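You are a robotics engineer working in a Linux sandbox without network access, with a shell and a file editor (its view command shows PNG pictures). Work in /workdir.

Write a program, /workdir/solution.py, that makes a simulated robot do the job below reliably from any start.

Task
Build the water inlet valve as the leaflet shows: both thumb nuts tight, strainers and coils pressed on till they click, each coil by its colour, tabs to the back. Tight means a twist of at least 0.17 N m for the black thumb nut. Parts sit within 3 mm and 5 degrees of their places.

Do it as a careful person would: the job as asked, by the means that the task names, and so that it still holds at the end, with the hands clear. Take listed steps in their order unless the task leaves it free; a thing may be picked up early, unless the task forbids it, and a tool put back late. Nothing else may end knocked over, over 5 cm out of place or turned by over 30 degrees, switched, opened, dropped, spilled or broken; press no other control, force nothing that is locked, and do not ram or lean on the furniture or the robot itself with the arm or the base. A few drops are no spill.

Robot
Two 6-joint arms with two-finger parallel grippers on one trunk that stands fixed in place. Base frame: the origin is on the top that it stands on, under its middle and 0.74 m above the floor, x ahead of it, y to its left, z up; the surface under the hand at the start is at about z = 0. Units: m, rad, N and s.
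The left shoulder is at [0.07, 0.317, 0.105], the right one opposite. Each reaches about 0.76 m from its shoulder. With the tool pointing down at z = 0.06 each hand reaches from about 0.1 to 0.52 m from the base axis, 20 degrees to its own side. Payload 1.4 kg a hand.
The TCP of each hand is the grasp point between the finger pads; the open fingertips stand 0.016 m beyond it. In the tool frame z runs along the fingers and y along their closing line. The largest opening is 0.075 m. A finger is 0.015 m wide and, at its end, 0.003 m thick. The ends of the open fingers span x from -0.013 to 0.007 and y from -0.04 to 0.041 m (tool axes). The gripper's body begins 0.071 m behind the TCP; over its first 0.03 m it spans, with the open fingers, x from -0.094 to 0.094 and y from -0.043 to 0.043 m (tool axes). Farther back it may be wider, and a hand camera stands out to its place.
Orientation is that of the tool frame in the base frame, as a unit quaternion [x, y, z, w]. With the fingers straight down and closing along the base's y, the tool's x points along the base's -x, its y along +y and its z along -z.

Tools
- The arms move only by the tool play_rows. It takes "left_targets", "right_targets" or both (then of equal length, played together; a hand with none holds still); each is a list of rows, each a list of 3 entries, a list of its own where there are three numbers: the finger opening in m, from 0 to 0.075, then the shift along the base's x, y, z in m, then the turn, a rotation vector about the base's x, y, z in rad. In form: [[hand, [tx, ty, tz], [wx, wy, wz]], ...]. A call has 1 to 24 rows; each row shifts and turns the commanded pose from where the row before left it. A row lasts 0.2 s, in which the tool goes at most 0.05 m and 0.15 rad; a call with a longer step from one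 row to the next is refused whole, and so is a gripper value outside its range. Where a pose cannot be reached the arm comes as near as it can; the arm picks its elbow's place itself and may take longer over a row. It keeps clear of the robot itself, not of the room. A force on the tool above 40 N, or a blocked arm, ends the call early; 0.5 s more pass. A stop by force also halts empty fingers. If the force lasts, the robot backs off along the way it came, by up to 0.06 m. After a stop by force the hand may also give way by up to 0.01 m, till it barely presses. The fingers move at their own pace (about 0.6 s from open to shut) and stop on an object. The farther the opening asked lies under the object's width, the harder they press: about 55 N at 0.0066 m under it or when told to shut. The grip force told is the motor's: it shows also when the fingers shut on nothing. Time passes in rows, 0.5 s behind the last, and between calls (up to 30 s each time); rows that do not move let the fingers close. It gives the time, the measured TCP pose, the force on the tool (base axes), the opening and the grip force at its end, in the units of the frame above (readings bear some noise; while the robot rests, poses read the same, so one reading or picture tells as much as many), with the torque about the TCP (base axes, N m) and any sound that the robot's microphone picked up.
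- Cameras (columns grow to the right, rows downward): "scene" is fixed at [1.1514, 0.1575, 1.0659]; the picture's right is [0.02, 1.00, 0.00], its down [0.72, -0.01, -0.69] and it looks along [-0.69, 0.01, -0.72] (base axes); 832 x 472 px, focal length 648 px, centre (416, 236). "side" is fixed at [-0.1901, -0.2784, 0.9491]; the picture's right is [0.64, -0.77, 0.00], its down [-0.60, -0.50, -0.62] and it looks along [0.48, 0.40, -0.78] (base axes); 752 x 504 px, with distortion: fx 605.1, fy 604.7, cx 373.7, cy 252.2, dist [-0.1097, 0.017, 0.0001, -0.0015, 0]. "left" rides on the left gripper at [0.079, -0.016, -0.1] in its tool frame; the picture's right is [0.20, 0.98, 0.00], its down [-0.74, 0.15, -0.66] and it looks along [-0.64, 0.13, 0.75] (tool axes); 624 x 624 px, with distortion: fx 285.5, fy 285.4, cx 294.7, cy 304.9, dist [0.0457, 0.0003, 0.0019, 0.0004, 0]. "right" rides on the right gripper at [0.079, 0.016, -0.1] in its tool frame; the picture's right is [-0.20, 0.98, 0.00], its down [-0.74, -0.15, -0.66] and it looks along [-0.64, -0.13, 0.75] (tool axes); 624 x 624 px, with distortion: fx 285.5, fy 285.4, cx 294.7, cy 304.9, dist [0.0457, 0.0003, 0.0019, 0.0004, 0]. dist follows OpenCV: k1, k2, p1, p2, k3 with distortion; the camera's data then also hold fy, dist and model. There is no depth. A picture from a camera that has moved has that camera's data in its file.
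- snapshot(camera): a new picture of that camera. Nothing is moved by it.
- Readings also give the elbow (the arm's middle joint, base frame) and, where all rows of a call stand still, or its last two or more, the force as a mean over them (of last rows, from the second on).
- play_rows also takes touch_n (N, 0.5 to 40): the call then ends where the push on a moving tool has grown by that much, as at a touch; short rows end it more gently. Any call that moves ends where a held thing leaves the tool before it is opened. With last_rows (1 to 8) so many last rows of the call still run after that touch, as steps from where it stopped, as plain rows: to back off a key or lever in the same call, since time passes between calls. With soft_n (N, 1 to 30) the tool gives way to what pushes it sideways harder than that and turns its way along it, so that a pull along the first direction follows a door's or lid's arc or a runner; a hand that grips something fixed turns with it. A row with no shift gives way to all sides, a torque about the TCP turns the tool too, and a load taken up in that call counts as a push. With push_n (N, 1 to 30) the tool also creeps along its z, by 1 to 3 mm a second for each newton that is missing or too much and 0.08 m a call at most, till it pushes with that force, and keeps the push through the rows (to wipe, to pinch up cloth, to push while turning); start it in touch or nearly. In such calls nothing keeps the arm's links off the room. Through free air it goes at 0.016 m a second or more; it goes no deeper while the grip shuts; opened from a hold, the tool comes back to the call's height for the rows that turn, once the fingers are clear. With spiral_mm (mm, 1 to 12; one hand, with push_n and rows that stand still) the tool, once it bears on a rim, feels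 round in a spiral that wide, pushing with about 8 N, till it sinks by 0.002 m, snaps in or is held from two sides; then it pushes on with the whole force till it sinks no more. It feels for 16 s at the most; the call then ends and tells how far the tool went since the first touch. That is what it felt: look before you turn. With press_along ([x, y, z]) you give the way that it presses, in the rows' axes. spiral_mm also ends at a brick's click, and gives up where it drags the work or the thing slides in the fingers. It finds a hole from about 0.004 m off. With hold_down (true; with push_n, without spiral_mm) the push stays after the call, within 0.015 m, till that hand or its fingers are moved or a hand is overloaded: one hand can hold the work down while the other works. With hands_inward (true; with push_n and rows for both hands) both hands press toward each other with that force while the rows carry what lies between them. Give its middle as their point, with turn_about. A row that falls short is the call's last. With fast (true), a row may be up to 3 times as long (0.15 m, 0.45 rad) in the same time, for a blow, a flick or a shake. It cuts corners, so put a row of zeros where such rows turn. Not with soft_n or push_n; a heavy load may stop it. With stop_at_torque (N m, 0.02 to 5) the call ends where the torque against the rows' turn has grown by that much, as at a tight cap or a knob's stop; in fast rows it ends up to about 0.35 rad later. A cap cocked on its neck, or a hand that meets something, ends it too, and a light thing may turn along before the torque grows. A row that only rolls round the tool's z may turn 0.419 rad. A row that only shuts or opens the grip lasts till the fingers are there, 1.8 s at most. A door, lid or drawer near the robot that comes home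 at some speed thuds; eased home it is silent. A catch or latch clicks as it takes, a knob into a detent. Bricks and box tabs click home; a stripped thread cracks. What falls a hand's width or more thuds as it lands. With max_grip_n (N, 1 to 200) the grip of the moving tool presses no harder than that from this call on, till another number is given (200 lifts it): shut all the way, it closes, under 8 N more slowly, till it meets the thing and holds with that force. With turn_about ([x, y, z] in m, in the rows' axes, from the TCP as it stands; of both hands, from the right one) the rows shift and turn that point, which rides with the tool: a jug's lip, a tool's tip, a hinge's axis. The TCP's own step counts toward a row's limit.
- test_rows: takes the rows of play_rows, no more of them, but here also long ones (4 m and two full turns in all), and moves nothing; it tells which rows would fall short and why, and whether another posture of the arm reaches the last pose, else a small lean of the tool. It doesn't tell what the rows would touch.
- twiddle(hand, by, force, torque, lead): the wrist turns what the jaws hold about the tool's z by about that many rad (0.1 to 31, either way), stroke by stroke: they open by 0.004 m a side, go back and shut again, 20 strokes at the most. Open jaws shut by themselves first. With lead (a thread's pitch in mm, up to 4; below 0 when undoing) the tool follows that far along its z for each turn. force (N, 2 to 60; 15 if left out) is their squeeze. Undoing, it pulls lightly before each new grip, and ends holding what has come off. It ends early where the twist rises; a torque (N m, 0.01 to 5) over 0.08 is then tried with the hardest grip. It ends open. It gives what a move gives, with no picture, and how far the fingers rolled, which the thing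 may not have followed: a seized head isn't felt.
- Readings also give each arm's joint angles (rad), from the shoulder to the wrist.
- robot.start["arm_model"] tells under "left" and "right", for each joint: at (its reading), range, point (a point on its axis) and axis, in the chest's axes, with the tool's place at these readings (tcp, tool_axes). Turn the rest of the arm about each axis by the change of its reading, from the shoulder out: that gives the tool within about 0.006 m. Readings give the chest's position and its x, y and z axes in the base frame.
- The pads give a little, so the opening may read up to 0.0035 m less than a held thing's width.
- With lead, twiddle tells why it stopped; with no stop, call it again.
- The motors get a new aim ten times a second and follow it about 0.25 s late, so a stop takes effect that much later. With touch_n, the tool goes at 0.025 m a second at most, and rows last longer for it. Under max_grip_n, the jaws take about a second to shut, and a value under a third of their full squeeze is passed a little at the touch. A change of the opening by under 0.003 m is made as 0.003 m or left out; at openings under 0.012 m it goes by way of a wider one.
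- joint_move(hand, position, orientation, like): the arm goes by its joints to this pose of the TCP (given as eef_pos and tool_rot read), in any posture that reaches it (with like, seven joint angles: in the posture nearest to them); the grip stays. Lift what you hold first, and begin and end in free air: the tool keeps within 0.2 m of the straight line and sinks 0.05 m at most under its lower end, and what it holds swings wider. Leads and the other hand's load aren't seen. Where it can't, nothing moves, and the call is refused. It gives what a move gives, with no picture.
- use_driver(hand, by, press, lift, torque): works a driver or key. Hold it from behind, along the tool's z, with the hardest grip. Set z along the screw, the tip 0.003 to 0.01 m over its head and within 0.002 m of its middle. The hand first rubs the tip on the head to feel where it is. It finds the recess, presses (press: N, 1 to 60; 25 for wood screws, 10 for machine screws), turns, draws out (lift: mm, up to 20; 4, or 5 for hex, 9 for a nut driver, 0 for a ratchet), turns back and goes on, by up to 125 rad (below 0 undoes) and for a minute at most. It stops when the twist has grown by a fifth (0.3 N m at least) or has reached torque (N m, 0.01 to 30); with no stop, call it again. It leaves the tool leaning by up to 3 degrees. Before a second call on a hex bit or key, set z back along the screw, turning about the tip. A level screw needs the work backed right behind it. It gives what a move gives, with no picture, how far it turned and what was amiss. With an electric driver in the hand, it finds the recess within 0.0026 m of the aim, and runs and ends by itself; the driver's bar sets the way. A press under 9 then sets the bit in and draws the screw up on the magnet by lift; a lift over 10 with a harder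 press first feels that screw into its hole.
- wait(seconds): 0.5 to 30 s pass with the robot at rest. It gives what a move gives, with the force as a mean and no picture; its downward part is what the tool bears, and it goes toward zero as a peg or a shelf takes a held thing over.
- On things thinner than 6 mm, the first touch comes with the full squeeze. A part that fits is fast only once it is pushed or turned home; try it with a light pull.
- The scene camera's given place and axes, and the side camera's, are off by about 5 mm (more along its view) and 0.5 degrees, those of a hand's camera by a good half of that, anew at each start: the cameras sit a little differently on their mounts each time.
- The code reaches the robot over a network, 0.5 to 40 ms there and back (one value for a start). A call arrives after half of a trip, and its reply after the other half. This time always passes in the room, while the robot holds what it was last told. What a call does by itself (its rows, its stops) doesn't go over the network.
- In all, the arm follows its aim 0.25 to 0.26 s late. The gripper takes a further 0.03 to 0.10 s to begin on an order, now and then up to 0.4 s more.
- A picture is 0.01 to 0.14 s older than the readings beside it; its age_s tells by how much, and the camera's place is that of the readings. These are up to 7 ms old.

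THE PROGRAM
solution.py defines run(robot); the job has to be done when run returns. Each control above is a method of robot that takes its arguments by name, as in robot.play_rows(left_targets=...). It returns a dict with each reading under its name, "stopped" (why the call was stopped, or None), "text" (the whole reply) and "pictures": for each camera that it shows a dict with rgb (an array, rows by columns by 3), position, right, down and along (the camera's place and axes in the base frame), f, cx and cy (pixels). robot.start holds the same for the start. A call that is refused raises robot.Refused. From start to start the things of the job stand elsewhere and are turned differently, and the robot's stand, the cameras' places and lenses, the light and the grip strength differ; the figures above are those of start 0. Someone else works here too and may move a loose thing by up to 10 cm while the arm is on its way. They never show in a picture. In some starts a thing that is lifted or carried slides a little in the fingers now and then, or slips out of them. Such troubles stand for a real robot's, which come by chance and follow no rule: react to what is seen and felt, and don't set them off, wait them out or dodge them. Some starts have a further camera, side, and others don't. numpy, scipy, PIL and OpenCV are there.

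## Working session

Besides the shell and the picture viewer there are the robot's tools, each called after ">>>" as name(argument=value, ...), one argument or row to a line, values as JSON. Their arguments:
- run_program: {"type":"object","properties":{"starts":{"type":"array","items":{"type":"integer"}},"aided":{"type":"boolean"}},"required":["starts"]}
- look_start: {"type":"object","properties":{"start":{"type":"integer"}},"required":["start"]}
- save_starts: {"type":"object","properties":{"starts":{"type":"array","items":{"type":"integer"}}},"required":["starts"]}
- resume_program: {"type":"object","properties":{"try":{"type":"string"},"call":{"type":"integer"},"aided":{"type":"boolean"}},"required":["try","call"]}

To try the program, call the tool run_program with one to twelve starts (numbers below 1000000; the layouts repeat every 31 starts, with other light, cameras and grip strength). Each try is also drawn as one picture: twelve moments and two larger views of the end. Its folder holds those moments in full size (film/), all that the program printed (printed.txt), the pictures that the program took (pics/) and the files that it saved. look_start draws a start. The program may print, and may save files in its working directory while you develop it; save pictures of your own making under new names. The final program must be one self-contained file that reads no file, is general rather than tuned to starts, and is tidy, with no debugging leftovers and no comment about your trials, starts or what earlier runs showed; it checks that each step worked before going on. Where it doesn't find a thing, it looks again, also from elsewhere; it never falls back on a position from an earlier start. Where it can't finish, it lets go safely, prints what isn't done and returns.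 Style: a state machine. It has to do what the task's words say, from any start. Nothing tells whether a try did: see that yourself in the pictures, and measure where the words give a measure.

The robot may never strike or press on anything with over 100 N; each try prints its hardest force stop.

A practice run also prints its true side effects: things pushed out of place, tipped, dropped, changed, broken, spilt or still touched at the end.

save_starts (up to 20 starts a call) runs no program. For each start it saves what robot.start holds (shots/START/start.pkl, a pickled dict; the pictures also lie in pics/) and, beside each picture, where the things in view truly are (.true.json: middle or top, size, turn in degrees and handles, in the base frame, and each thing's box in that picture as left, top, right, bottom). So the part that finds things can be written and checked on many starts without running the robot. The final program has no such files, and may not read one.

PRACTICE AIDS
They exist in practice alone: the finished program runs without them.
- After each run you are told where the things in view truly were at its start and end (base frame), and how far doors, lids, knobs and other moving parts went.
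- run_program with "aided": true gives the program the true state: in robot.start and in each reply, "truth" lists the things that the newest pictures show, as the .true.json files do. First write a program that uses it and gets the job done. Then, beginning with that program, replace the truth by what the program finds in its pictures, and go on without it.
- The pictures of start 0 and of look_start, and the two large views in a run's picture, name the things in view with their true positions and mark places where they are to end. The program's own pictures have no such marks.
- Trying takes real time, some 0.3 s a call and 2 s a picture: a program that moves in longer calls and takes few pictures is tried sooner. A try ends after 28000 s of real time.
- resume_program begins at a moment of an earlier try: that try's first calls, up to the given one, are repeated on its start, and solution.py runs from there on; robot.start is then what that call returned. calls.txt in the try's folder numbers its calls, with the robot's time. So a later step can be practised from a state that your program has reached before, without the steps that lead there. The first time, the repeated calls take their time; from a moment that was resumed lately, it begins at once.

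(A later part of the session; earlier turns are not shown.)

```bash
cd /workdir && sed -n 280,298p src/g_hands.py && cat src/a_geometry.py src/b_arm.py
```

```text
            self.arm.settle(goal, 1.0 * MM, upward, 1.2 * DEG, tries=10)
            error = difference(goal, self.arm.pose())
            if np.hypot(*error[:2]) < 3.5 * MM and abs(error[2]) < leeway:
                return self.arm.pose()
        raise Setback(f"the fingers did not get round the {self.kind.name}")

    def take(self, part):
        """Shuts the fingers on the part.  If they meet a wider bit of it, they were too low; if none, too high."""
        arm, kind = self.arm, self.kind
        for _ in range(2):
            before = self.surround(part)
            arm.grip(0.0)
            if abs(arm.gap + MM - kind.width) < (0.6 * kind.width if kind.fallen else 3.5 * MM):
                break
            part.pose = shifted(part.pose, UP * np.sign(arm.gap - kind.width) * 2.5 * MM)
            arm.grip(self.grasp.opening)
        else:
            raise Setback(f"the fingers did not close on the {kind.name}")
        self.grip_gap = arm.gap
"""Builds the water inlet valve: diaphragms, guide tubes, clamp plate, nuts, strainers, coils.

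Things are found in the hand cameras' pictures by fitting outline models.  The arm nearer to the
valve builds; the other one hands over what lies beyond its reach by setting it down between them.
Lengths are metres, except in the shape models, which are written in millimetres.
"""
from copy import copy
from dataclasses import dataclass, field, replace
from functools import lru_cache
from itertools import islice, product

import cv2
import numpy as np
from scipy.optimize import least_squares
from scipy.spatial.transform import Rotation

MM = 1e-3
DEG = np.pi / 180
UP = np.array([0.0, 0.0, 1.0])


class Setback(Exception):
    """A step did not work; the job goes back to looking at how things stand."""


# ---------------------------------------------------------------------------------- geometry

def rot(vector):
    return cv2.Rodrigues(np.array(vector, float))[0]


def rotvec(matrix):
    return Rotation.from_matrix(matrix).as_rotvec()


def pose(rotation=None, position=(0, 0, 0)):
    T = np.eye(4)
    T[:3, 3] = position
    if rotation is not None:
        T[:3, :3] = rotation
    return T


def standing(position, yaw=0.0):
    """The pose of an upright thing."""
    return pose(rot(UP * yaw), position)


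def inv(T):
    return pose(T[:3, :3].T, -T[:3, :3].T @ T[:3, 3])


def apply(T, points):
    return np.asarray(points) @ T[:3, :3].T + T[:3, 3]


def stepped(T, x):
    """T after a turn x[:3] and a shift x[3:], both in its own axes."""
    return T @ pose(rot(x[:3]), x[3:])


def shifted(T, shift):
    return pose(T[:3, :3], T[:3, 3] + shift)


def difference(goal, T):
    """The shift and the turn from T to goal, in the axes that both are given in."""
    return np.r_[goal[:3, 3] - T[:3, 3], rotvec(goal[:3, :3] @ T[:3, :3].T)]


def yaw_of(T):
    return np.arctan2(T[1, 0] - T[0, 1], T[0, 0] + T[1, 1])


def heading_of(tool):
    return np.arctan2(-tool[0, 1], tool[1, 1])


def tilt_of(T):
    return np.arccos(np.clip(T[2, 2], -1, 1))


def wrap(angle):
    return (angle + np.pi) % (2 * np.pi) - np.pi


def apart(a, b):
    """The distance between two points as seen from above."""
    return float(np.hypot(a[0] - b[0], a[1] - b[1]))


def pointing_down(heading, lean=0.0):
    """Tool axes with the camera looking toward heading and the fingertips leaning that way."""
    return rot(UP * heading) @ rot([0, -lean, 0]) @ np.diag([-1.0, 1.0, -1.0])


# -------------------------------------------------------------------------------------- arms

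class Chain:
    """Kinematics of one arm, from the robot's own description of it."""

    JOINTS = [0, 1, 3, 4, 5, 6]
    MASSES = (1.5, 1.0, 0.5, 1.0)  # upper arm, forearm, wrist, gripper

    def __init__(self, start, side):
        model = start["arm_model"][side]
        chest = UP * start["chest position"][2]
        self.rest = np.array(model["at"])[self.JOINTS]
        self.low, self.high = np.array(model["range"])[self.JOINTS].T
        self.points = np.array(model["point"])[self.JOINTS] + chest
        self.axes = np.array(model["axis"])[self.JOINTS]
        self.axes /= np.linalg.norm(self.axes, axis=1)[:, None]
        tool_axes = Rotation.from_matrix(np.transpose(model["tool_axes"])).as_matrix()
        self.tool = pose(tool_axes, model["tcp"] + chest)

    def frames(self, q):
        """The tool's pose, the joints' axes and a point on each of them."""
        R, t, axes, points = np.eye(3), np.zeros(3), [], []
        for axis, point, angle in zip(self.axes, self.points, q - self.rest):
            axes.append(R @ axis)
            points.append(R @ point + t)
            R = R @ rot(axis * angle)
            t = points[-1] - R @ point
        return pose(R, t) @ self.tool, np.array(axes), np.array(points)

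    def pose(self, q):
        return self.frames(q)[0]

    def jacobian(self, q):
        T, axes, points = self.frames(q)
        return T, np.vstack([np.cross(axes, T[:3, 3] - points).T, axes.T])

    def gravity(self, q):
        """The torque of the arm's own weight about each joint."""
        T, axes, p = self.frames(q)
        centres = np.array([p[1] + p[2], p[2] + p[3], 2 * p[4], p[5] + T[:3, 3]]) / 2
        carried = np.array([1, 2, 3, 5]) >= np.arange(6)[:, None]
        levers = ((centres - p[:, None]) * (carried * self.MASSES)[..., None]).sum(1)
        return (axes * np.cross(levers, -9.81 * UP)).sum(1)

    def solve(self, goal, q):
        """The joint angles near q that reach goal, whatever their limits; None if there are none."""
        weight = np.array([1, 1, 1, 0.2, 0.2, 0.2])
        for _ in range(30):
            T, J = self.jacobian(q)
            error, J = weight * difference(goal, T), weight[:, None] * J
            if np.linalg.norm(error) < 2e-5:
                return q
            change = np.linalg.solve(J.T @ J + 1e-5 * np.eye(6), J.T @ error)
            q = q + change * min(1.0, 0.5 / np.abs(change).max())
        return None

    def margin(self, q):
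        return min((q - self.low).min(), (self.high - q).min())


class Arm:
    """One arm: its calibration, its readings and the joint angles that it was last told."""

    STIFFNESS = np.array([80.0, 80.0, 80.0, 10.0, 10.0, 10.0])   # N m per rad
    FRICTION = np.array([0.4, 0.95, 0.95, 0.7, 0.75, 0.6]) * DEG  # how far a joint trails its aim
    PLAY = np.array([0.2, 0.0, 0.0, 0.0, 0.08, 0.08]) * DEG       # gear play, to either side
    FLEX = np.array([0.0, 0.07, 0.07, 0.22, 0.1, 0.0]) * DEG      # unread bending per N m

    def __init__(self, robot, side):
        self.robot, self.side = robot, side
        self.chain = Chain(robot.start, side)
        self.offset = np.zeros(6)
        self.stand = np.eye(4)
        self.mount = self.fingers_mount = np.eye(4)
        self.kick = 1.25 * np.tile(self.FRICTION, (2, 1))
        self.link, self.clicks = None, 0
        self.read(robot.start)
        self.aim = self.q
        self.opening = min(self.gap, 0.075)

    # Readings and calibration.

    def read(self, reply):
        """Takes the readings from a reply; the tool's pose refines the coarser joint angles."""
        value = lambda name: np.array(reply[f"{self.side}_{name}"], float)
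        self.gap, self.force, self.torque = float(value("finger_gap")), value("wrist_force"), value("ft_torque")
        self.clicks += any(line.startswith("heard") and ("snap" in line or "click" in line)
                           for line in reply.get("text", "").splitlines())
        self.read_pose = pose(Rotation.from_quat(value("tool_rot")).as_matrix(), value("eef_pos"))
        q = value("joint angles")[Chain.JOINTS]
        T, J = self.chain.jacobian(q)
        weight = np.array([10, 10, 10, 1, 1, 1])
        self.q = q + np.linalg.lstsq(np.vstack([weight[:, None] * J, np.eye(6)]),
                                     np.r_[weight * difference(self.read_pose, T), np.zeros(6)],
                                     rcond=None)[0]
        link = self.q if self.link is None else self.link
        self.link = np.clip(link, self.q - self.PLAY, self.q + self.PLAY)

    def bend(self, q):
        return self.offset + self.FLEX * self.chain.gravity(q)

    def pose(self, q=None):
        """Where the tool truly is, now or at the readings q."""
        q = self.link if q is None else q
        return self.stand @ self.chain.pose(q + self.bend(q))

    @property
    def base(self):
        return apply(self.stand, self.chain.points[0]) * [1, 1, 0]

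    def azimuth(self, point):
        return np.arctan2(point[1] - self.base[1], point[0] - self.base[0])

    def outward(self, point):
        return rot(UP * self.azimuth(point))[:, 0]

    def joints_for(self, goal, near=None):
        """The readings at which the tool truly has this pose, or None."""
        if near is None:
            azimuth = self.azimuth(goal[:3, 3])
            first, last = np.sign(self.chain.axes[[0, 5], 2])
            near = np.array([first * azimuth, 0.44, 1.27, 1.3, 1.57, last * wrap(heading_of(goal) - azimuth)])
        q = self.chain.solve(inv(self.stand) @ goal, near)
        return None if q is None else q - self.bend(q)

    def reaching(self, goal, near=None):
        """Like joints_for, but the tool leans outward as far as the wrist's limit demands."""
        axis = np.cross(self.outward(goal[:3, 3]), UP)
        for _ in range(16):
            near = self.joints_for(goal, near)
            excess = 0.15 if near is None else near[3] - self.chain.high[3] + 0.07
            if excess < 0.01:
                return near
            if near is not None:
                wrist = self.chain.frames(near)[1][3]
                axis = wrist * np.sign(wrist @ axis)
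            goal = pose(rot(axis * 0.7 * excess) @ goal[:3, :3], goal[:3, 3])
        raise Setback("a pose is out of the arm's reach")

    # Paths: lists of joint angles, one for each row.

    def leg(self, a, b, floor=None, pace=1.0):
        """From a to b with a soft start and stop: straight, or round the base and above floor."""
        start, end = self.pose(a), self.pose(b)
        middle = self.pose((a + b) / 2)
        halves = np.array([difference(middle, start), difference(end, middle)])
        length, turn = (np.linalg.norm(halves[:, k:k + 3], axis=1).sum() for k in (0, 3))
        if length < 0.5 * MM and turn < 0.2 * DEG:
            return [b]
        count = int(np.ceil(max(length / 0.04, turn / 0.125) / pace)) + 2
        speed = np.minimum(np.minimum(np.arange(count), np.arange(count)[::-1]) * 0.35 + 0.3, 1)
        path = []
        for share in np.cumsum(speed)[:-1] / speed.sum():
            q = a + (b - a) * share
            T = self.pose(q)
            if floor is None:
                T[:3, 3] = start[:3, 3] + (end[:3, 3] - start[:3, 3]) * share
            else:
                T[2, 3] = max(T[2, 3], floor)
            path.append(self.reaching(T, q))
        return path + [b]

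    def above(self, q, height):
        """The posture over q at that height, or a little farther out if q is close to the base."""
        T = self.pose(q)
        outward = self.outward(T[:3, 3]) * max(0.0, 0.15 - apart(T[:3, 3], self.base))
        return self.reaching(shifted(T, outward + UP * max(0.0, height - T[2, 3])), q)

    def route(self, a, b, height):
        """From a up to height, across, and down to b."""
        over_a, over_b = self.above(a, height), self.above(b, height)
        return self.leg(a, over_a) + self.leg(over_a, over_b, height) + self.leg(over_b, b)

    def rows(self, path, opening):
        """The rows that lead along a path; steps too long for one row are split."""
        rows, last = [], self.chain.pose(self.aim)
        for q in path:
            T = self.chain.pose(q)
            step, last = difference(T, last), T
            count = int(max(np.linalg.norm(step[:3]) / 0.049, np.linalg.norm(step[3:]) / 0.148)) + 1
            rows += [[opening, (step[:3] / count).tolist(), (step[3:] / count).tolist()]] * count
        return rows

    def allows(self, path, opening):
        """Whether the robot would follow the path without meeting its limits or itself."""
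        sparse = path[::-(len(path) // 24 + 1)][::-1]
        poses = [self.chain.pose(q) for q in [self.aim] + sparse]
        steps = [difference(b, a) for a, b in zip(poses, poses[1:])]
        rows = [[opening, step[:3].tolist(), step[3:].tolist()] for step in steps]
        return "fall short" not in self.robot.test_rows(**{self.side + "_targets": rows})["text"]

    # Motion.

    def play(self, path, **options):
        """Plays a path and tells whether all of it was played."""
        rows = self.rows(path, self.opening)
        for first in range(0, len(rows), 24):
            reply = self.robot.play_rows(**{self.side + "_targets": rows[first:first + 24]}, **options)
            self.read(reply)
            if reply["stopped"] or "out of reach" in reply["text"]:
                self.aim = self.q
                return False
        self.aim = path[-1]
        return True

    def anchor(self):
        """Makes the arm's aim known again by telling it to go where it is; needs free air."""
        q, T = self.q, self.chain.pose(self.q)
        try:
            self.read(self.robot.joint_move(hand=self.side, position=T[:3, 3].tolist(),
                                            orientation=Rotation.from_matrix(T[:3, :3]).as_quat().tolist(),
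                                            like=np.insert(q, 2, 0.0).tolist()))
            self.aim = q
        except self.robot.Refused:
            pass

    def follow(self, path, still=0):
        """Plays a path with each joint's aim ahead of it by its friction, and ends at rest."""
        led, lead, last = [], np.zeros(6), self.q
        for q in path:
            lead = np.clip(lead + 8 * (q - last), -self.FRICTION, self.FRICTION)
            led.append(np.clip(q + 0.85 * lead, self.chain.low + 0.005, self.chain.high - 0.005))
            last = q
        return self.play(led + [led[-1]] + [path[-1]] * (1 + still))

    def line(self, goal, pace=0.5, still=0):
        return self.follow(self.leg(self.q, self.reaching(goal, self.q), pace=pace), still)

    def rise(self, height, pace=0.5):
        return self.line(shifted(self.pose(), UP * height), pace, still=2)

    def nudge(self, change):
        """Moves joints by fractions of a degree, with a short kick over their friction."""
        way, joints = (change > 0).astype(int), np.arange(6)
        start = self.q
        kicked = start + np.sign(change) * self.kick[way, joints] + 1.1 * change
        if not self.play([kicked, kicked, start + change]):
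            return False
        missing = np.abs(change) - np.sign(change) * (self.q - start)
        learnt = self.kick[way, joints] + np.where(change, np.clip(0.6 * missing, -0.2 * DEG, 0.2 * DEG), 0)
        self.kick[way, joints] = np.clip(learnt, 0.4 * self.FRICTION, 2.5 * self.FRICTION)
        return True

    def settle(self, goal, across=0.8 * MM, upward=0.8 * MM, turn=1.0 * DEG, yaw=None, tries=14):
        """Brings the tool to goal within the tolerances; the wrist takes up the last errors."""
        yaw = yaw or turn
        for _ in range(tries):
            error = difference(goal, self.pose())
            J = self.chain.jacobian(self.link + self.offset)[1]
            size = error / [across, across, upward, turn, turn, yaw]
            if max(np.hypot(*size[:2]), abs(size[2]), np.hypot(*size[3:5]), abs(size[5])) < 1:
                return True
            full = np.linalg.solve(J, error)
            moving = np.abs(full) > 0.4 * turn
            moving[1] |= abs(size[2]) > 0.8 or moving[2]
            moving[3:5] = True
            moving[5] |= abs(size[5]) > 0.8 or moving[0]
            weight = 1 / np.array([across, across, upward, 2 * turn, 2 * turn, yaw])
            change = np.zeros(6)
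            change[moving] = np.linalg.lstsq(weight[:, None] * J[:, moving], weight * error, rcond=None)[0]
            change[np.linalg.norm(weight[:, None] * J * change, axis=0) < 0.45] = 0
            change += np.where(change, np.sign(change) * self.PLAY + self.link - self.q, 0)
            if not change.any() or not self.nudge(change):
                break
        return False

    def bearing(self, q, force):
        """The aim at which the tool, held at the readings q, presses down with force beyond its friction."""
        lever = self.chain.jacobian(q + self.offset)[1][2]
        return q - lever * force / self.STIFFNESS - 0.85 * self.FRICTION * np.sign(lever) * [0, 1, 1, 0, 0, 0]

    def grip(self, opening, **options):
        self.opening = float(np.clip(opening, 0.0, 0.075))
        return self.play([self.aim], **options)
```

```bash
cd /workdir && cat src/f_bench.py
```

```text
# ------------------------------------------------------------------ what is known about the bench

@dataclass(eq=False)
class Part:
    """A loose part where it was last seen."""
    kind: Kind
    pose: np.ndarray
    spurned: list = field(default_factory=list)  # grasps that did not work on it
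    doubted: bool = False                        # it may be gone from there

    @property
    def position(self):
        return self.pose[:3, 3]

    @property
    def upright(self):
        """The pose that it would have if it were righted about where it is gripped."""
        grip = UP * (self.kind.tips + 4 * MM)
        return standing(apply(self.pose, grip) - grip, yaw_of(self.pose))

    def covers(self, point):
        """Whether it leaves no room for another part to stand there."""
        return self.kind.shape.distance(apply(inv(self.pose), [point]))[0] < 10 * MM


@dataclass(eq=False)
class Seat:
    """A place on the valve for one part."""
    kind: Kind
    position: np.ndarray
    done: bool = False

    def pose(self, turn=0.0, height=None):
        """The part's pose in the valve's frame: home, or with its foot at that height."""
        return standing([*self.position[:2], self.position[2] if height is None else height], turn)

    def holds(self, T):
        """Whether a part with that pose in the valve's frame is home."""
        error = difference(self.pose(), T)
        return np.linalg.norm(error[:3]) < 2.6 * MM and np.linalg.norm(error[3:]) < 4.2 * DEG

    def __str__(self):
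        return f"{self.kind.name} at {self.position[0] / MM:+.0f} mm"


class Bench:
    """The arms, the valve and the loose parts, and the looking that keeps them up to date."""

    TRAVEL = 0.135  # height of the TCP at which an empty hand clears everything

    def __init__(self, robot):
        self.robot = robot
        self.arms = [Arm(robot, side) for side in ("left", "right")]
        self.builder = self.helper = self.active = None
        self.chance = np.random.default_rng(0)
        self.valve, self.valve_lost = None, False
        self.parts, self.trays, self.blocked = [], [], []
        self.seats = [Seat(kind, np.array([x * MM, y * MM, kind.seated])) for kind, x, y in LEAFLET]

    def assembly(self, pending=False, exact=False):
        return assembled(sum(seat.done for seat in self.seats), pending, exact)

    def clearance(self, points, but=None):
        """The least distance from the points to the valve, the trays' rims and the loose parts."""
        middle = points.mean(0)
        reach = np.linalg.norm(points - middle, axis=1).max() + 0.05
        things = [(self.assembly(), self.valve, 0.13)] + [(TRAY, T, 0.19) for T in self.trays]
        things += [(p.kind.shape, p.pose, p.kind.span + 0.03) for p in self.parts if p is not but]
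        return min([shape.distance(apply(inv(T), points)).min() for shape, T, size in things
                    if apart(T[:3, 3], middle) < reach + size], default=1.0)

    @property
    def far(self):
        """Where the trays end; just behind that the leaflet leans back."""
        return max([T[0, 3] + 0.13 for T in self.trays], default=TABLE[1, 0])

    def ground(self):
        """Spots where a part may be put down: on the trays and round them, well within the table's edges."""
        sides = [T[1, 3] for T in self.trays + [self.valve]]
        return np.mgrid[0.09:self.far - 0.04:0.02, min(sides) - 0.22:max(sides) + 0.23:0.02, 0:1].reshape(3, -1).T

    def on_tray(self, point):
        return any(np.abs(apply(inv(T), point)[:2]).max() < 0.13 for T in self.trays)

    def over_valve(self, point, margin=0.0):
        return bool((np.abs(apply(inv(self.valve), point)[:2]) < np.array([0.11, 0.054]) + margin).all())

    def in_context(self, shape, T):
        """A part's shape at the pose T; on the valve, that is in the way of the view."""
        return Screened(shape, self.assembly(), shifted(self.valve, -T[:3, 3])) if self.over_valve(T[:3, 3]) else shape

    def grounded(self, view, T):
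        """A pose on the table, or the one on the valve's base that the view shows in the same place."""
        raised = view.at_height(view.project(T[:3, 3]), 11 * MM)
        return pose(T[:3, :3], raised) if self.over_valve(raised) else T

    def has_room(self, kind, T):
        """Whether the core of a part with that pose would be clear of the valve."""
        corners = kind.shape.hulls()[0]
        core = (2 * corners + corners.mean(0)) / 3
        return self.assembly().distance(apply(inv(self.valve) @ T, core)).min() > 0

    def lacks(self, kind, parts):
        """Whether more parts of that kind are needed than are among these."""
        needed = sum(seat.kind.name == kind.name and not seat.done for seat in self.seats)
        return sum(part.kind.name == kind.name for part in parts) < needed

    def note(self, found, older):
        """Lists the parts just found, and then older ones as long as any are lacking."""
        self.parts = list(found)
        for old in older:
            twins = [part for part in found if apart(part.position, old.position) < 0.02]
            if twins:
                twins[0].spurned = old.spurned
            elif not old.doubted and self.lacks(old.kind, self.parts):
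                self.parts.append(old)

    # Moving about.

    def park(self, arm):
        azimuth = np.sign(arm.base[1]) * 0.6
        position = arm.base + 0.27 * np.array([np.cos(azimuth), np.sin(azimuth), 0]) + UP * 0.15
        arm.anchor()
        arm.follow(arm.route(arm.q, arm.reaching(pose(pointing_down(azimuth, 0.1), position)), self.TRAVEL))
        self.active = None

    def make_room(self, arm):
        """Only one arm at a time is away from its parking place."""
        if self.active not in (None, arm):
            self.park(self.active)

    def travel(self, arm, goal, height=TRAVEL):
        """Goes up, across and down, and comes to rest for a picture."""
        self.make_room(arm)
        self.active = arm
        arm.anchor()
        if not arm.follow(arm.route(arm.q, goal, height), still=3):
            raise Setback(f"the {arm.side} arm was stopped on its way")

    # Pictures.

    def picture(self, arm):
        view = View(self.robot.snapshot(camera=arm.side)["pictures"][arm.side])
        view.arm, view.joints, view.tool = arm, arm.link, arm.pose()
        view.camera = view.tool @ arm.mount
        view.hide(gripper_hulls(arm.gap), view.tool)
        return view

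    def viewpoints(self, arm, spots):
        """A few arm postures, others each time, from which the camera shows all the spots."""
        probe = View(self.robot.start["pictures"][arm.side])
        probe.camera = arm.mount
        probe.hide(gripper_hulls(OPEN), np.eye(4))
        around = spots + 0.022 * np.array([[1, 0, 0], [-1, 0, 0], [0, 1, 0], [0, -1, 0]])[:, None]
        options = []
        for (radius, height, lean), turn in product(((0.19, 0.15, -0.1), (0.25, 0.18, 0.02), (0.33, 0.18, 0.2)),
                                                    (-1.3, -0.65, 0, 0.65, 1.3)):
            ahead = arm.reaching(pose(pointing_down(turn, lean), arm.base + [radius, 0, height]))
            for azimuth in np.arange(-1.6, 1.6, 0.16) + self.chance.uniform(0, 0.16):
                q = ahead + np.eye(6)[0] * azimuth * np.sign(arm.chain.axes[0, 2])
                tool = arm.pose(q)
                if apart(tool[:3, 3], (0, 0)) > 0.19 and arm.chain.margin(q) > 0.04:
                    probe.camera = tool @ arm.mount
                    rays = spots - probe.camera[:3, 3]
                    steep = np.hypot(rays[:, 0], rays[:, 1]) < -1.15 * rays[:, 2]
                    options.append((azimuth, q, steep & probe.sees(probe.project(around)).all(0)))
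        chosen, unseen = [], np.ones(len(spots), bool)
        while options:
            azimuth, q, shown = options.pop(np.argmax([(shown & unseen).sum() for _, _, shown in options]))
            if (shown & unseen).sum() <= len(spots) / 500:
                break
            if arm.allows(arm.route(arm.q, q, self.TRAVEL), OPEN):
                chosen.append((azimuth, q))
                unseen &= ~shown
        return [q for _, q in sorted(chosen, key=lambda entry: entry[0] * -np.sign(arm.base[1]))]

    def survey(self, around=None, radius=0.14):
        """Pictures of all that the arms can reach, or of the ground near one point."""
        spots = np.mgrid[0:0.461:0.02, -0.75:0.751:0.02, 0.015:1].reshape(3, -1).T
        if around is not None:
            spots = spots[np.linalg.norm(spots[:, :2] - around[:2], axis=1) < radius]
        distances = np.array([np.linalg.norm(spots - arm.base, axis=1) for arm in self.arms])
        views = []
        for arm, distance in zip(self.arms, distances):
            own = spots[(distance == distances.min(0)) & (distance > 0.075) & (distance < 0.47)]
            if len(own):
                self.make_room(arm)
                arm.opening = OPEN
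                for q in self.viewpoints(arm, own):
                    self.travel(arm, q)
                    views.append(self.picture(arm))
        return views

    def calibrate_mount(self, arm, picture):
        """Finds from the fingers' outline how the camera truly sits on the gripper."""
        view, shape = View(picture), finger_shape(arm.gap)
        tool = arm.read_pose
        _, pixels, normals = shape.outline(view, tool)
        shift = best_shift(view, pixels, normals, 14)[0] / view.focal * 0.13
        mount = inv(tool) @ view.camera
        found = fit(view, shape, tool, [0.004] * 3 + [2 * MM] * 3, mount[:3, 3], (5, 4, 3, 2, 2, 1.5, 1, 1),
                    np.r_[0, 0, 0, mount[:3, :2] @ shift])
        arm.mount = arm.fingers_mount = inv(found.pose) @ view.camera if found.quality > 0.5 else mount
        return found.quality > 0.5

    def lock_valve(self, view, guess, pending=False):
        """The valve's pose as this view shows it, or None.  If it isn't near the guess, the camera
        may point some degrees aside, so the outline is sought all round."""
        shape, eye = self.assembly(pending), view.camera[:3, 3]
        doubt = np.array([1 * DEG] * 3 + [4 * MM] * 3)
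        found = fit(view, shape, guess, doubt, widths=(7, 5, 4, 3, 2, 1.5, 1, 1))
        options = []
        for turn, farther in product((-8, -4, 0, 4, 8), (-0.06, 0, 0.06)) if found.quality < 0.62 else ():
            start = shifted(stepped(guess, [0, 0, turn * DEG, 0, 0, 0]), (guess[:3, 3] - eye) * farther)
            _, pixels, normals = shape.outline(view, start)
            if len(pixels) > 60:
                shift, score = best_shift(view, pixels, normals, 60)
                swing = rot(np.cross(view.ray(pixels.mean(0)), view.ray(pixels.mean(0) + shift)))
                options.append((score, pose(swing, eye - swing @ eye) @ start))
        for _, start in sorted(options, key=lambda option: -option[0])[:5]:
            other = fit(view, shape, start, 4 * doubt, widths=(5, 4, 4, 3, 3, 2, 2, 1.5, 1, 1))
            if other.quality > found.quality + 0.02 and other.count > 60:
                found = other
            if found.quality > 0.7:
                break
        expected = np.linalg.norm(difference(found.pose, guess) * np.repeat([1, 0.15], 3)) < 8 * MM
        if found.quality < (0.4 if expected else 0.47) or found.count < 60:
            return None
        return fit(view, self.assembly(pending, exact=True), found.pose, doubt, widths=(1.5, 1, 1)).pose

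    def find_valve(self, views, pending=False):
        """Where the valve stands, as far as a camera that may point a little aside can tell; or None."""
        shape, yaws = self.assembly(pending), np.arange(72) * 5 * DEG
        candidates = [(score, guess, top.view) for top in overheads(views)
                      for score, guess in seek([top], shape, yaws, 4 * MM, count=2)]
        for _, guess, view in sorted(candidates, key=lambda candidate: -candidate[0])[:4]:
            if self.lock_valve(view, guess, pending) is not None:
                return guess
        return None

    def follow_valve(self, view, pending=False):
        """The valve's pose as this view shows it; it is also noted as where the valve now stands."""
        valve = self.lock_valve(view, self.valve, pending)
        self.valve_lost = valve is None
        if self.valve_lost:
            raise Setback("the valve is not where it was")
        self.valve = standing([*valve[:2, 3], 0], yaw_of(valve))
        return valve

    def refind_valve(self):
        """Looks for the valve round its last place; the fingers keep what they hold."""
        spots = self.valve[:3, 3] + np.mgrid[-0.1:0.101:0.02, -0.12:0.121:0.02, 0.03:1].reshape(3, -1).T
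        for q in self.viewpoints(self.builder, spots[spots[:, 0] < TABLE[1, 0]]):
            self.travel(self.builder, q, 0.15)
            view = self.picture(self.builder)
            guess = self.find_valve([view])
            if guess is not None:
                self.valve = guess
                self.follow_valve(view)
                return
        raise Setback("the valve is not to be seen")

    def in_seat(self, seat, view):
        """The pose, in the valve's frame, of the part that this view shows in or on the seat; or None."""
        kind, valve, fits = seat.kind, self.follow_valve(view, pending=True), []
        tilts = [np.zeros(2)] + [lean * DEG * np.array([np.cos(way), np.sin(way)])
                                 for lean in {PLATE: (), DIAPHRAGM: (10, 22)}.get(kind, (8,)) for way in ALL_ROUND[::4]]
        for height, tilt in product(np.arange(kind.seated, kind.mouths[0] + 3 * MM, 3 * MM), tilts):
            place = seat.pose(0, height)
            shape = kind.shape.joined(self.assembly(), -place[:3, 3], edges=False)
            guess = valve @ stepped(place, [*tilt, 0, 0, 0, 0])
            doubt = [1.5 * DEG + np.hypot(*tilt) / 4] * 2 + [1e-4 if kind.grips is None else 5 * DEG, MM, MM, 2 * MM]
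            fits.append(fit(view, shape, guess, doubt, widths=(3, 2, 2, 1.5, 1, 1)))
        home, best = fits[0], best_of(fits)
        clear = home.quality > max(0.45, best.quality - 0.12)
        if seat.holds(inv(valve) @ home.pose) and (clear or home.quality > 0.5 and recognise(view, kind, home.pose)):
            return inv(valve) @ home.pose
        T = inv(valve) @ best.pose
        likely = kind in COILS and best.quality > 0.65 or recognise(view, kind, best.pose) is kind
        return T if likely and best.quality > 0.5 and T[2, 3] > kind.seated - 2 * MM else None

    def valve_viewpoints(self, arm, target):
        """Arm postures, well apart from each other, from which the camera shows the target."""
        toward = arm.azimuth(target)
        probe = View(self.robot.start["pictures"][arm.side])
        found = []
        for radius in (0.21, 0.27, 0.33, 0.39):
            for aside in (-0.7, -0.35, 0, 0.35, 0.7):
                for turn in (-1.4, -0.9, -0.45, 0, 0.45, 0.9, 1.4):
                    for height, lean in ((0.125, 0.0), (0.17, 0.2), (0.15, 0.4), (0.2, 0.55)):
                        azimuth = toward + aside
                        position = arm.base + [radius * np.cos(azimuth), radius * np.sin(azimuth), height]
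                        tool = pose(pointing_down(azimuth + turn, lean), position)
                        probe.camera = tool @ arm.mount
                        column, row = probe.project(target)
                        if 0.17 < position[0] < 0.37 and 140 < column < 460 and 100 < row < 270:
                            q = arm.joints_for(tool)
                            if q is not None and arm.chain.margin(q) > 0.05:
                                found.append((apart(probe.camera[:3, 3], target) + 0.1 * lean, q))
        chosen = [q for _, q in sorted(found, key=lambda entry: entry[0])[:1]]
        while found and len(chosen) < 8:
            novelty = lambda q: np.linalg.norm((q - chosen) * [2, 2, 1, 1, 1, 0.7], axis=1).min()
            chosen.append(max(found, key=lambda entry: novelty(entry[1]) - entry[0])[1])
        return chosen

    def survey_valve(self):
        """Pictures of the valve from a few sides, others each time."""
        views = []
        for q in self.chance.permutation(self.valve_viewpoints(self.builder, self.valve[:3, 3] + UP * 0.03))[:3]:
            self.travel(self.builder, q)
            views.append(self.picture(self.builder))
        return views

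    def calibrate_joints(self, arm, guess):
        """Finds the joints' offsets from views of the valve, which lies flat and still; gives its pose."""
        sightings = []
        for count, q in enumerate(self.valve_viewpoints(arm, guess[:3, 3] + UP * 0.03)):
            self.travel(arm, q)
            view = self.picture(arm)
            seen = self.lock_valve(view, guess)
            if seen is None:
                if count > 1 and not sightings:
                    break
                continue
            sightings.append((arm.link + arm.FLEX * arm.chain.gravity(arm.link), inv(view.camera) @ seen))
            guess, misfit = self.solve_offsets(arm, sightings, seen)
            if misfit > 5:
                sightings = sightings[-1:]
                guess, _ = self.solve_offsets(arm, sightings, seen)
            if len(sightings) == 5:
                break
        if len(sightings) < 2:
            raise Setback(f"the {arm.side} camera does not find the valve")
        if self.valve is not None:
            arm.stand = self.valve @ inv(guess) @ arm.stand
        return guess

    @staticmethod
    def solve_offsets(arm, sightings, guess):
        """Sets the arm's offsets and the camera's turn about the fingers; gives the valve's pose
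        and the worst misfit in pixels."""
        marks = np.array([(x, y, z) for x in (-90, 90) for y, z in ((-50, 10), (15, 45), (50, 10))]) * MM

        def pixels(valve):
            p = apply(valve, marks)
            return 285 * p[:, :2] / p[:, 2:]

        def mount(x):
            return pose(rot(x[10:]), -UP * 10 * MM) @ shifted(arm.fingers_mount, UP * 10 * MM)

        def misfits(x):
            valve = standing(x[6:9], x[9])
            return np.array([pixels(inv(arm.chain.pose(q + x[:6]) @ mount(x)) @ valve) - pixels(seen)
                             for q, seen in sightings])

        prior = np.r_[1e3, [25] * 5, 0, 0, 700, 0, [170] * 3]
        x = least_squares(lambda x: np.r_[0.6 * misfits(x).ravel(), prior * x],
                          np.r_[arm.offset, guess[:2, 3], 0, yaw_of(guess), 0, 0, 0], max_nfev=10).x
        arm.offset, arm.stand, arm.mount = x[:6], pose(None, -UP * x[8]), mount(x)
        return standing([x[6], x[7], 0], x[9]), np.abs(misfits(x)).max()
```

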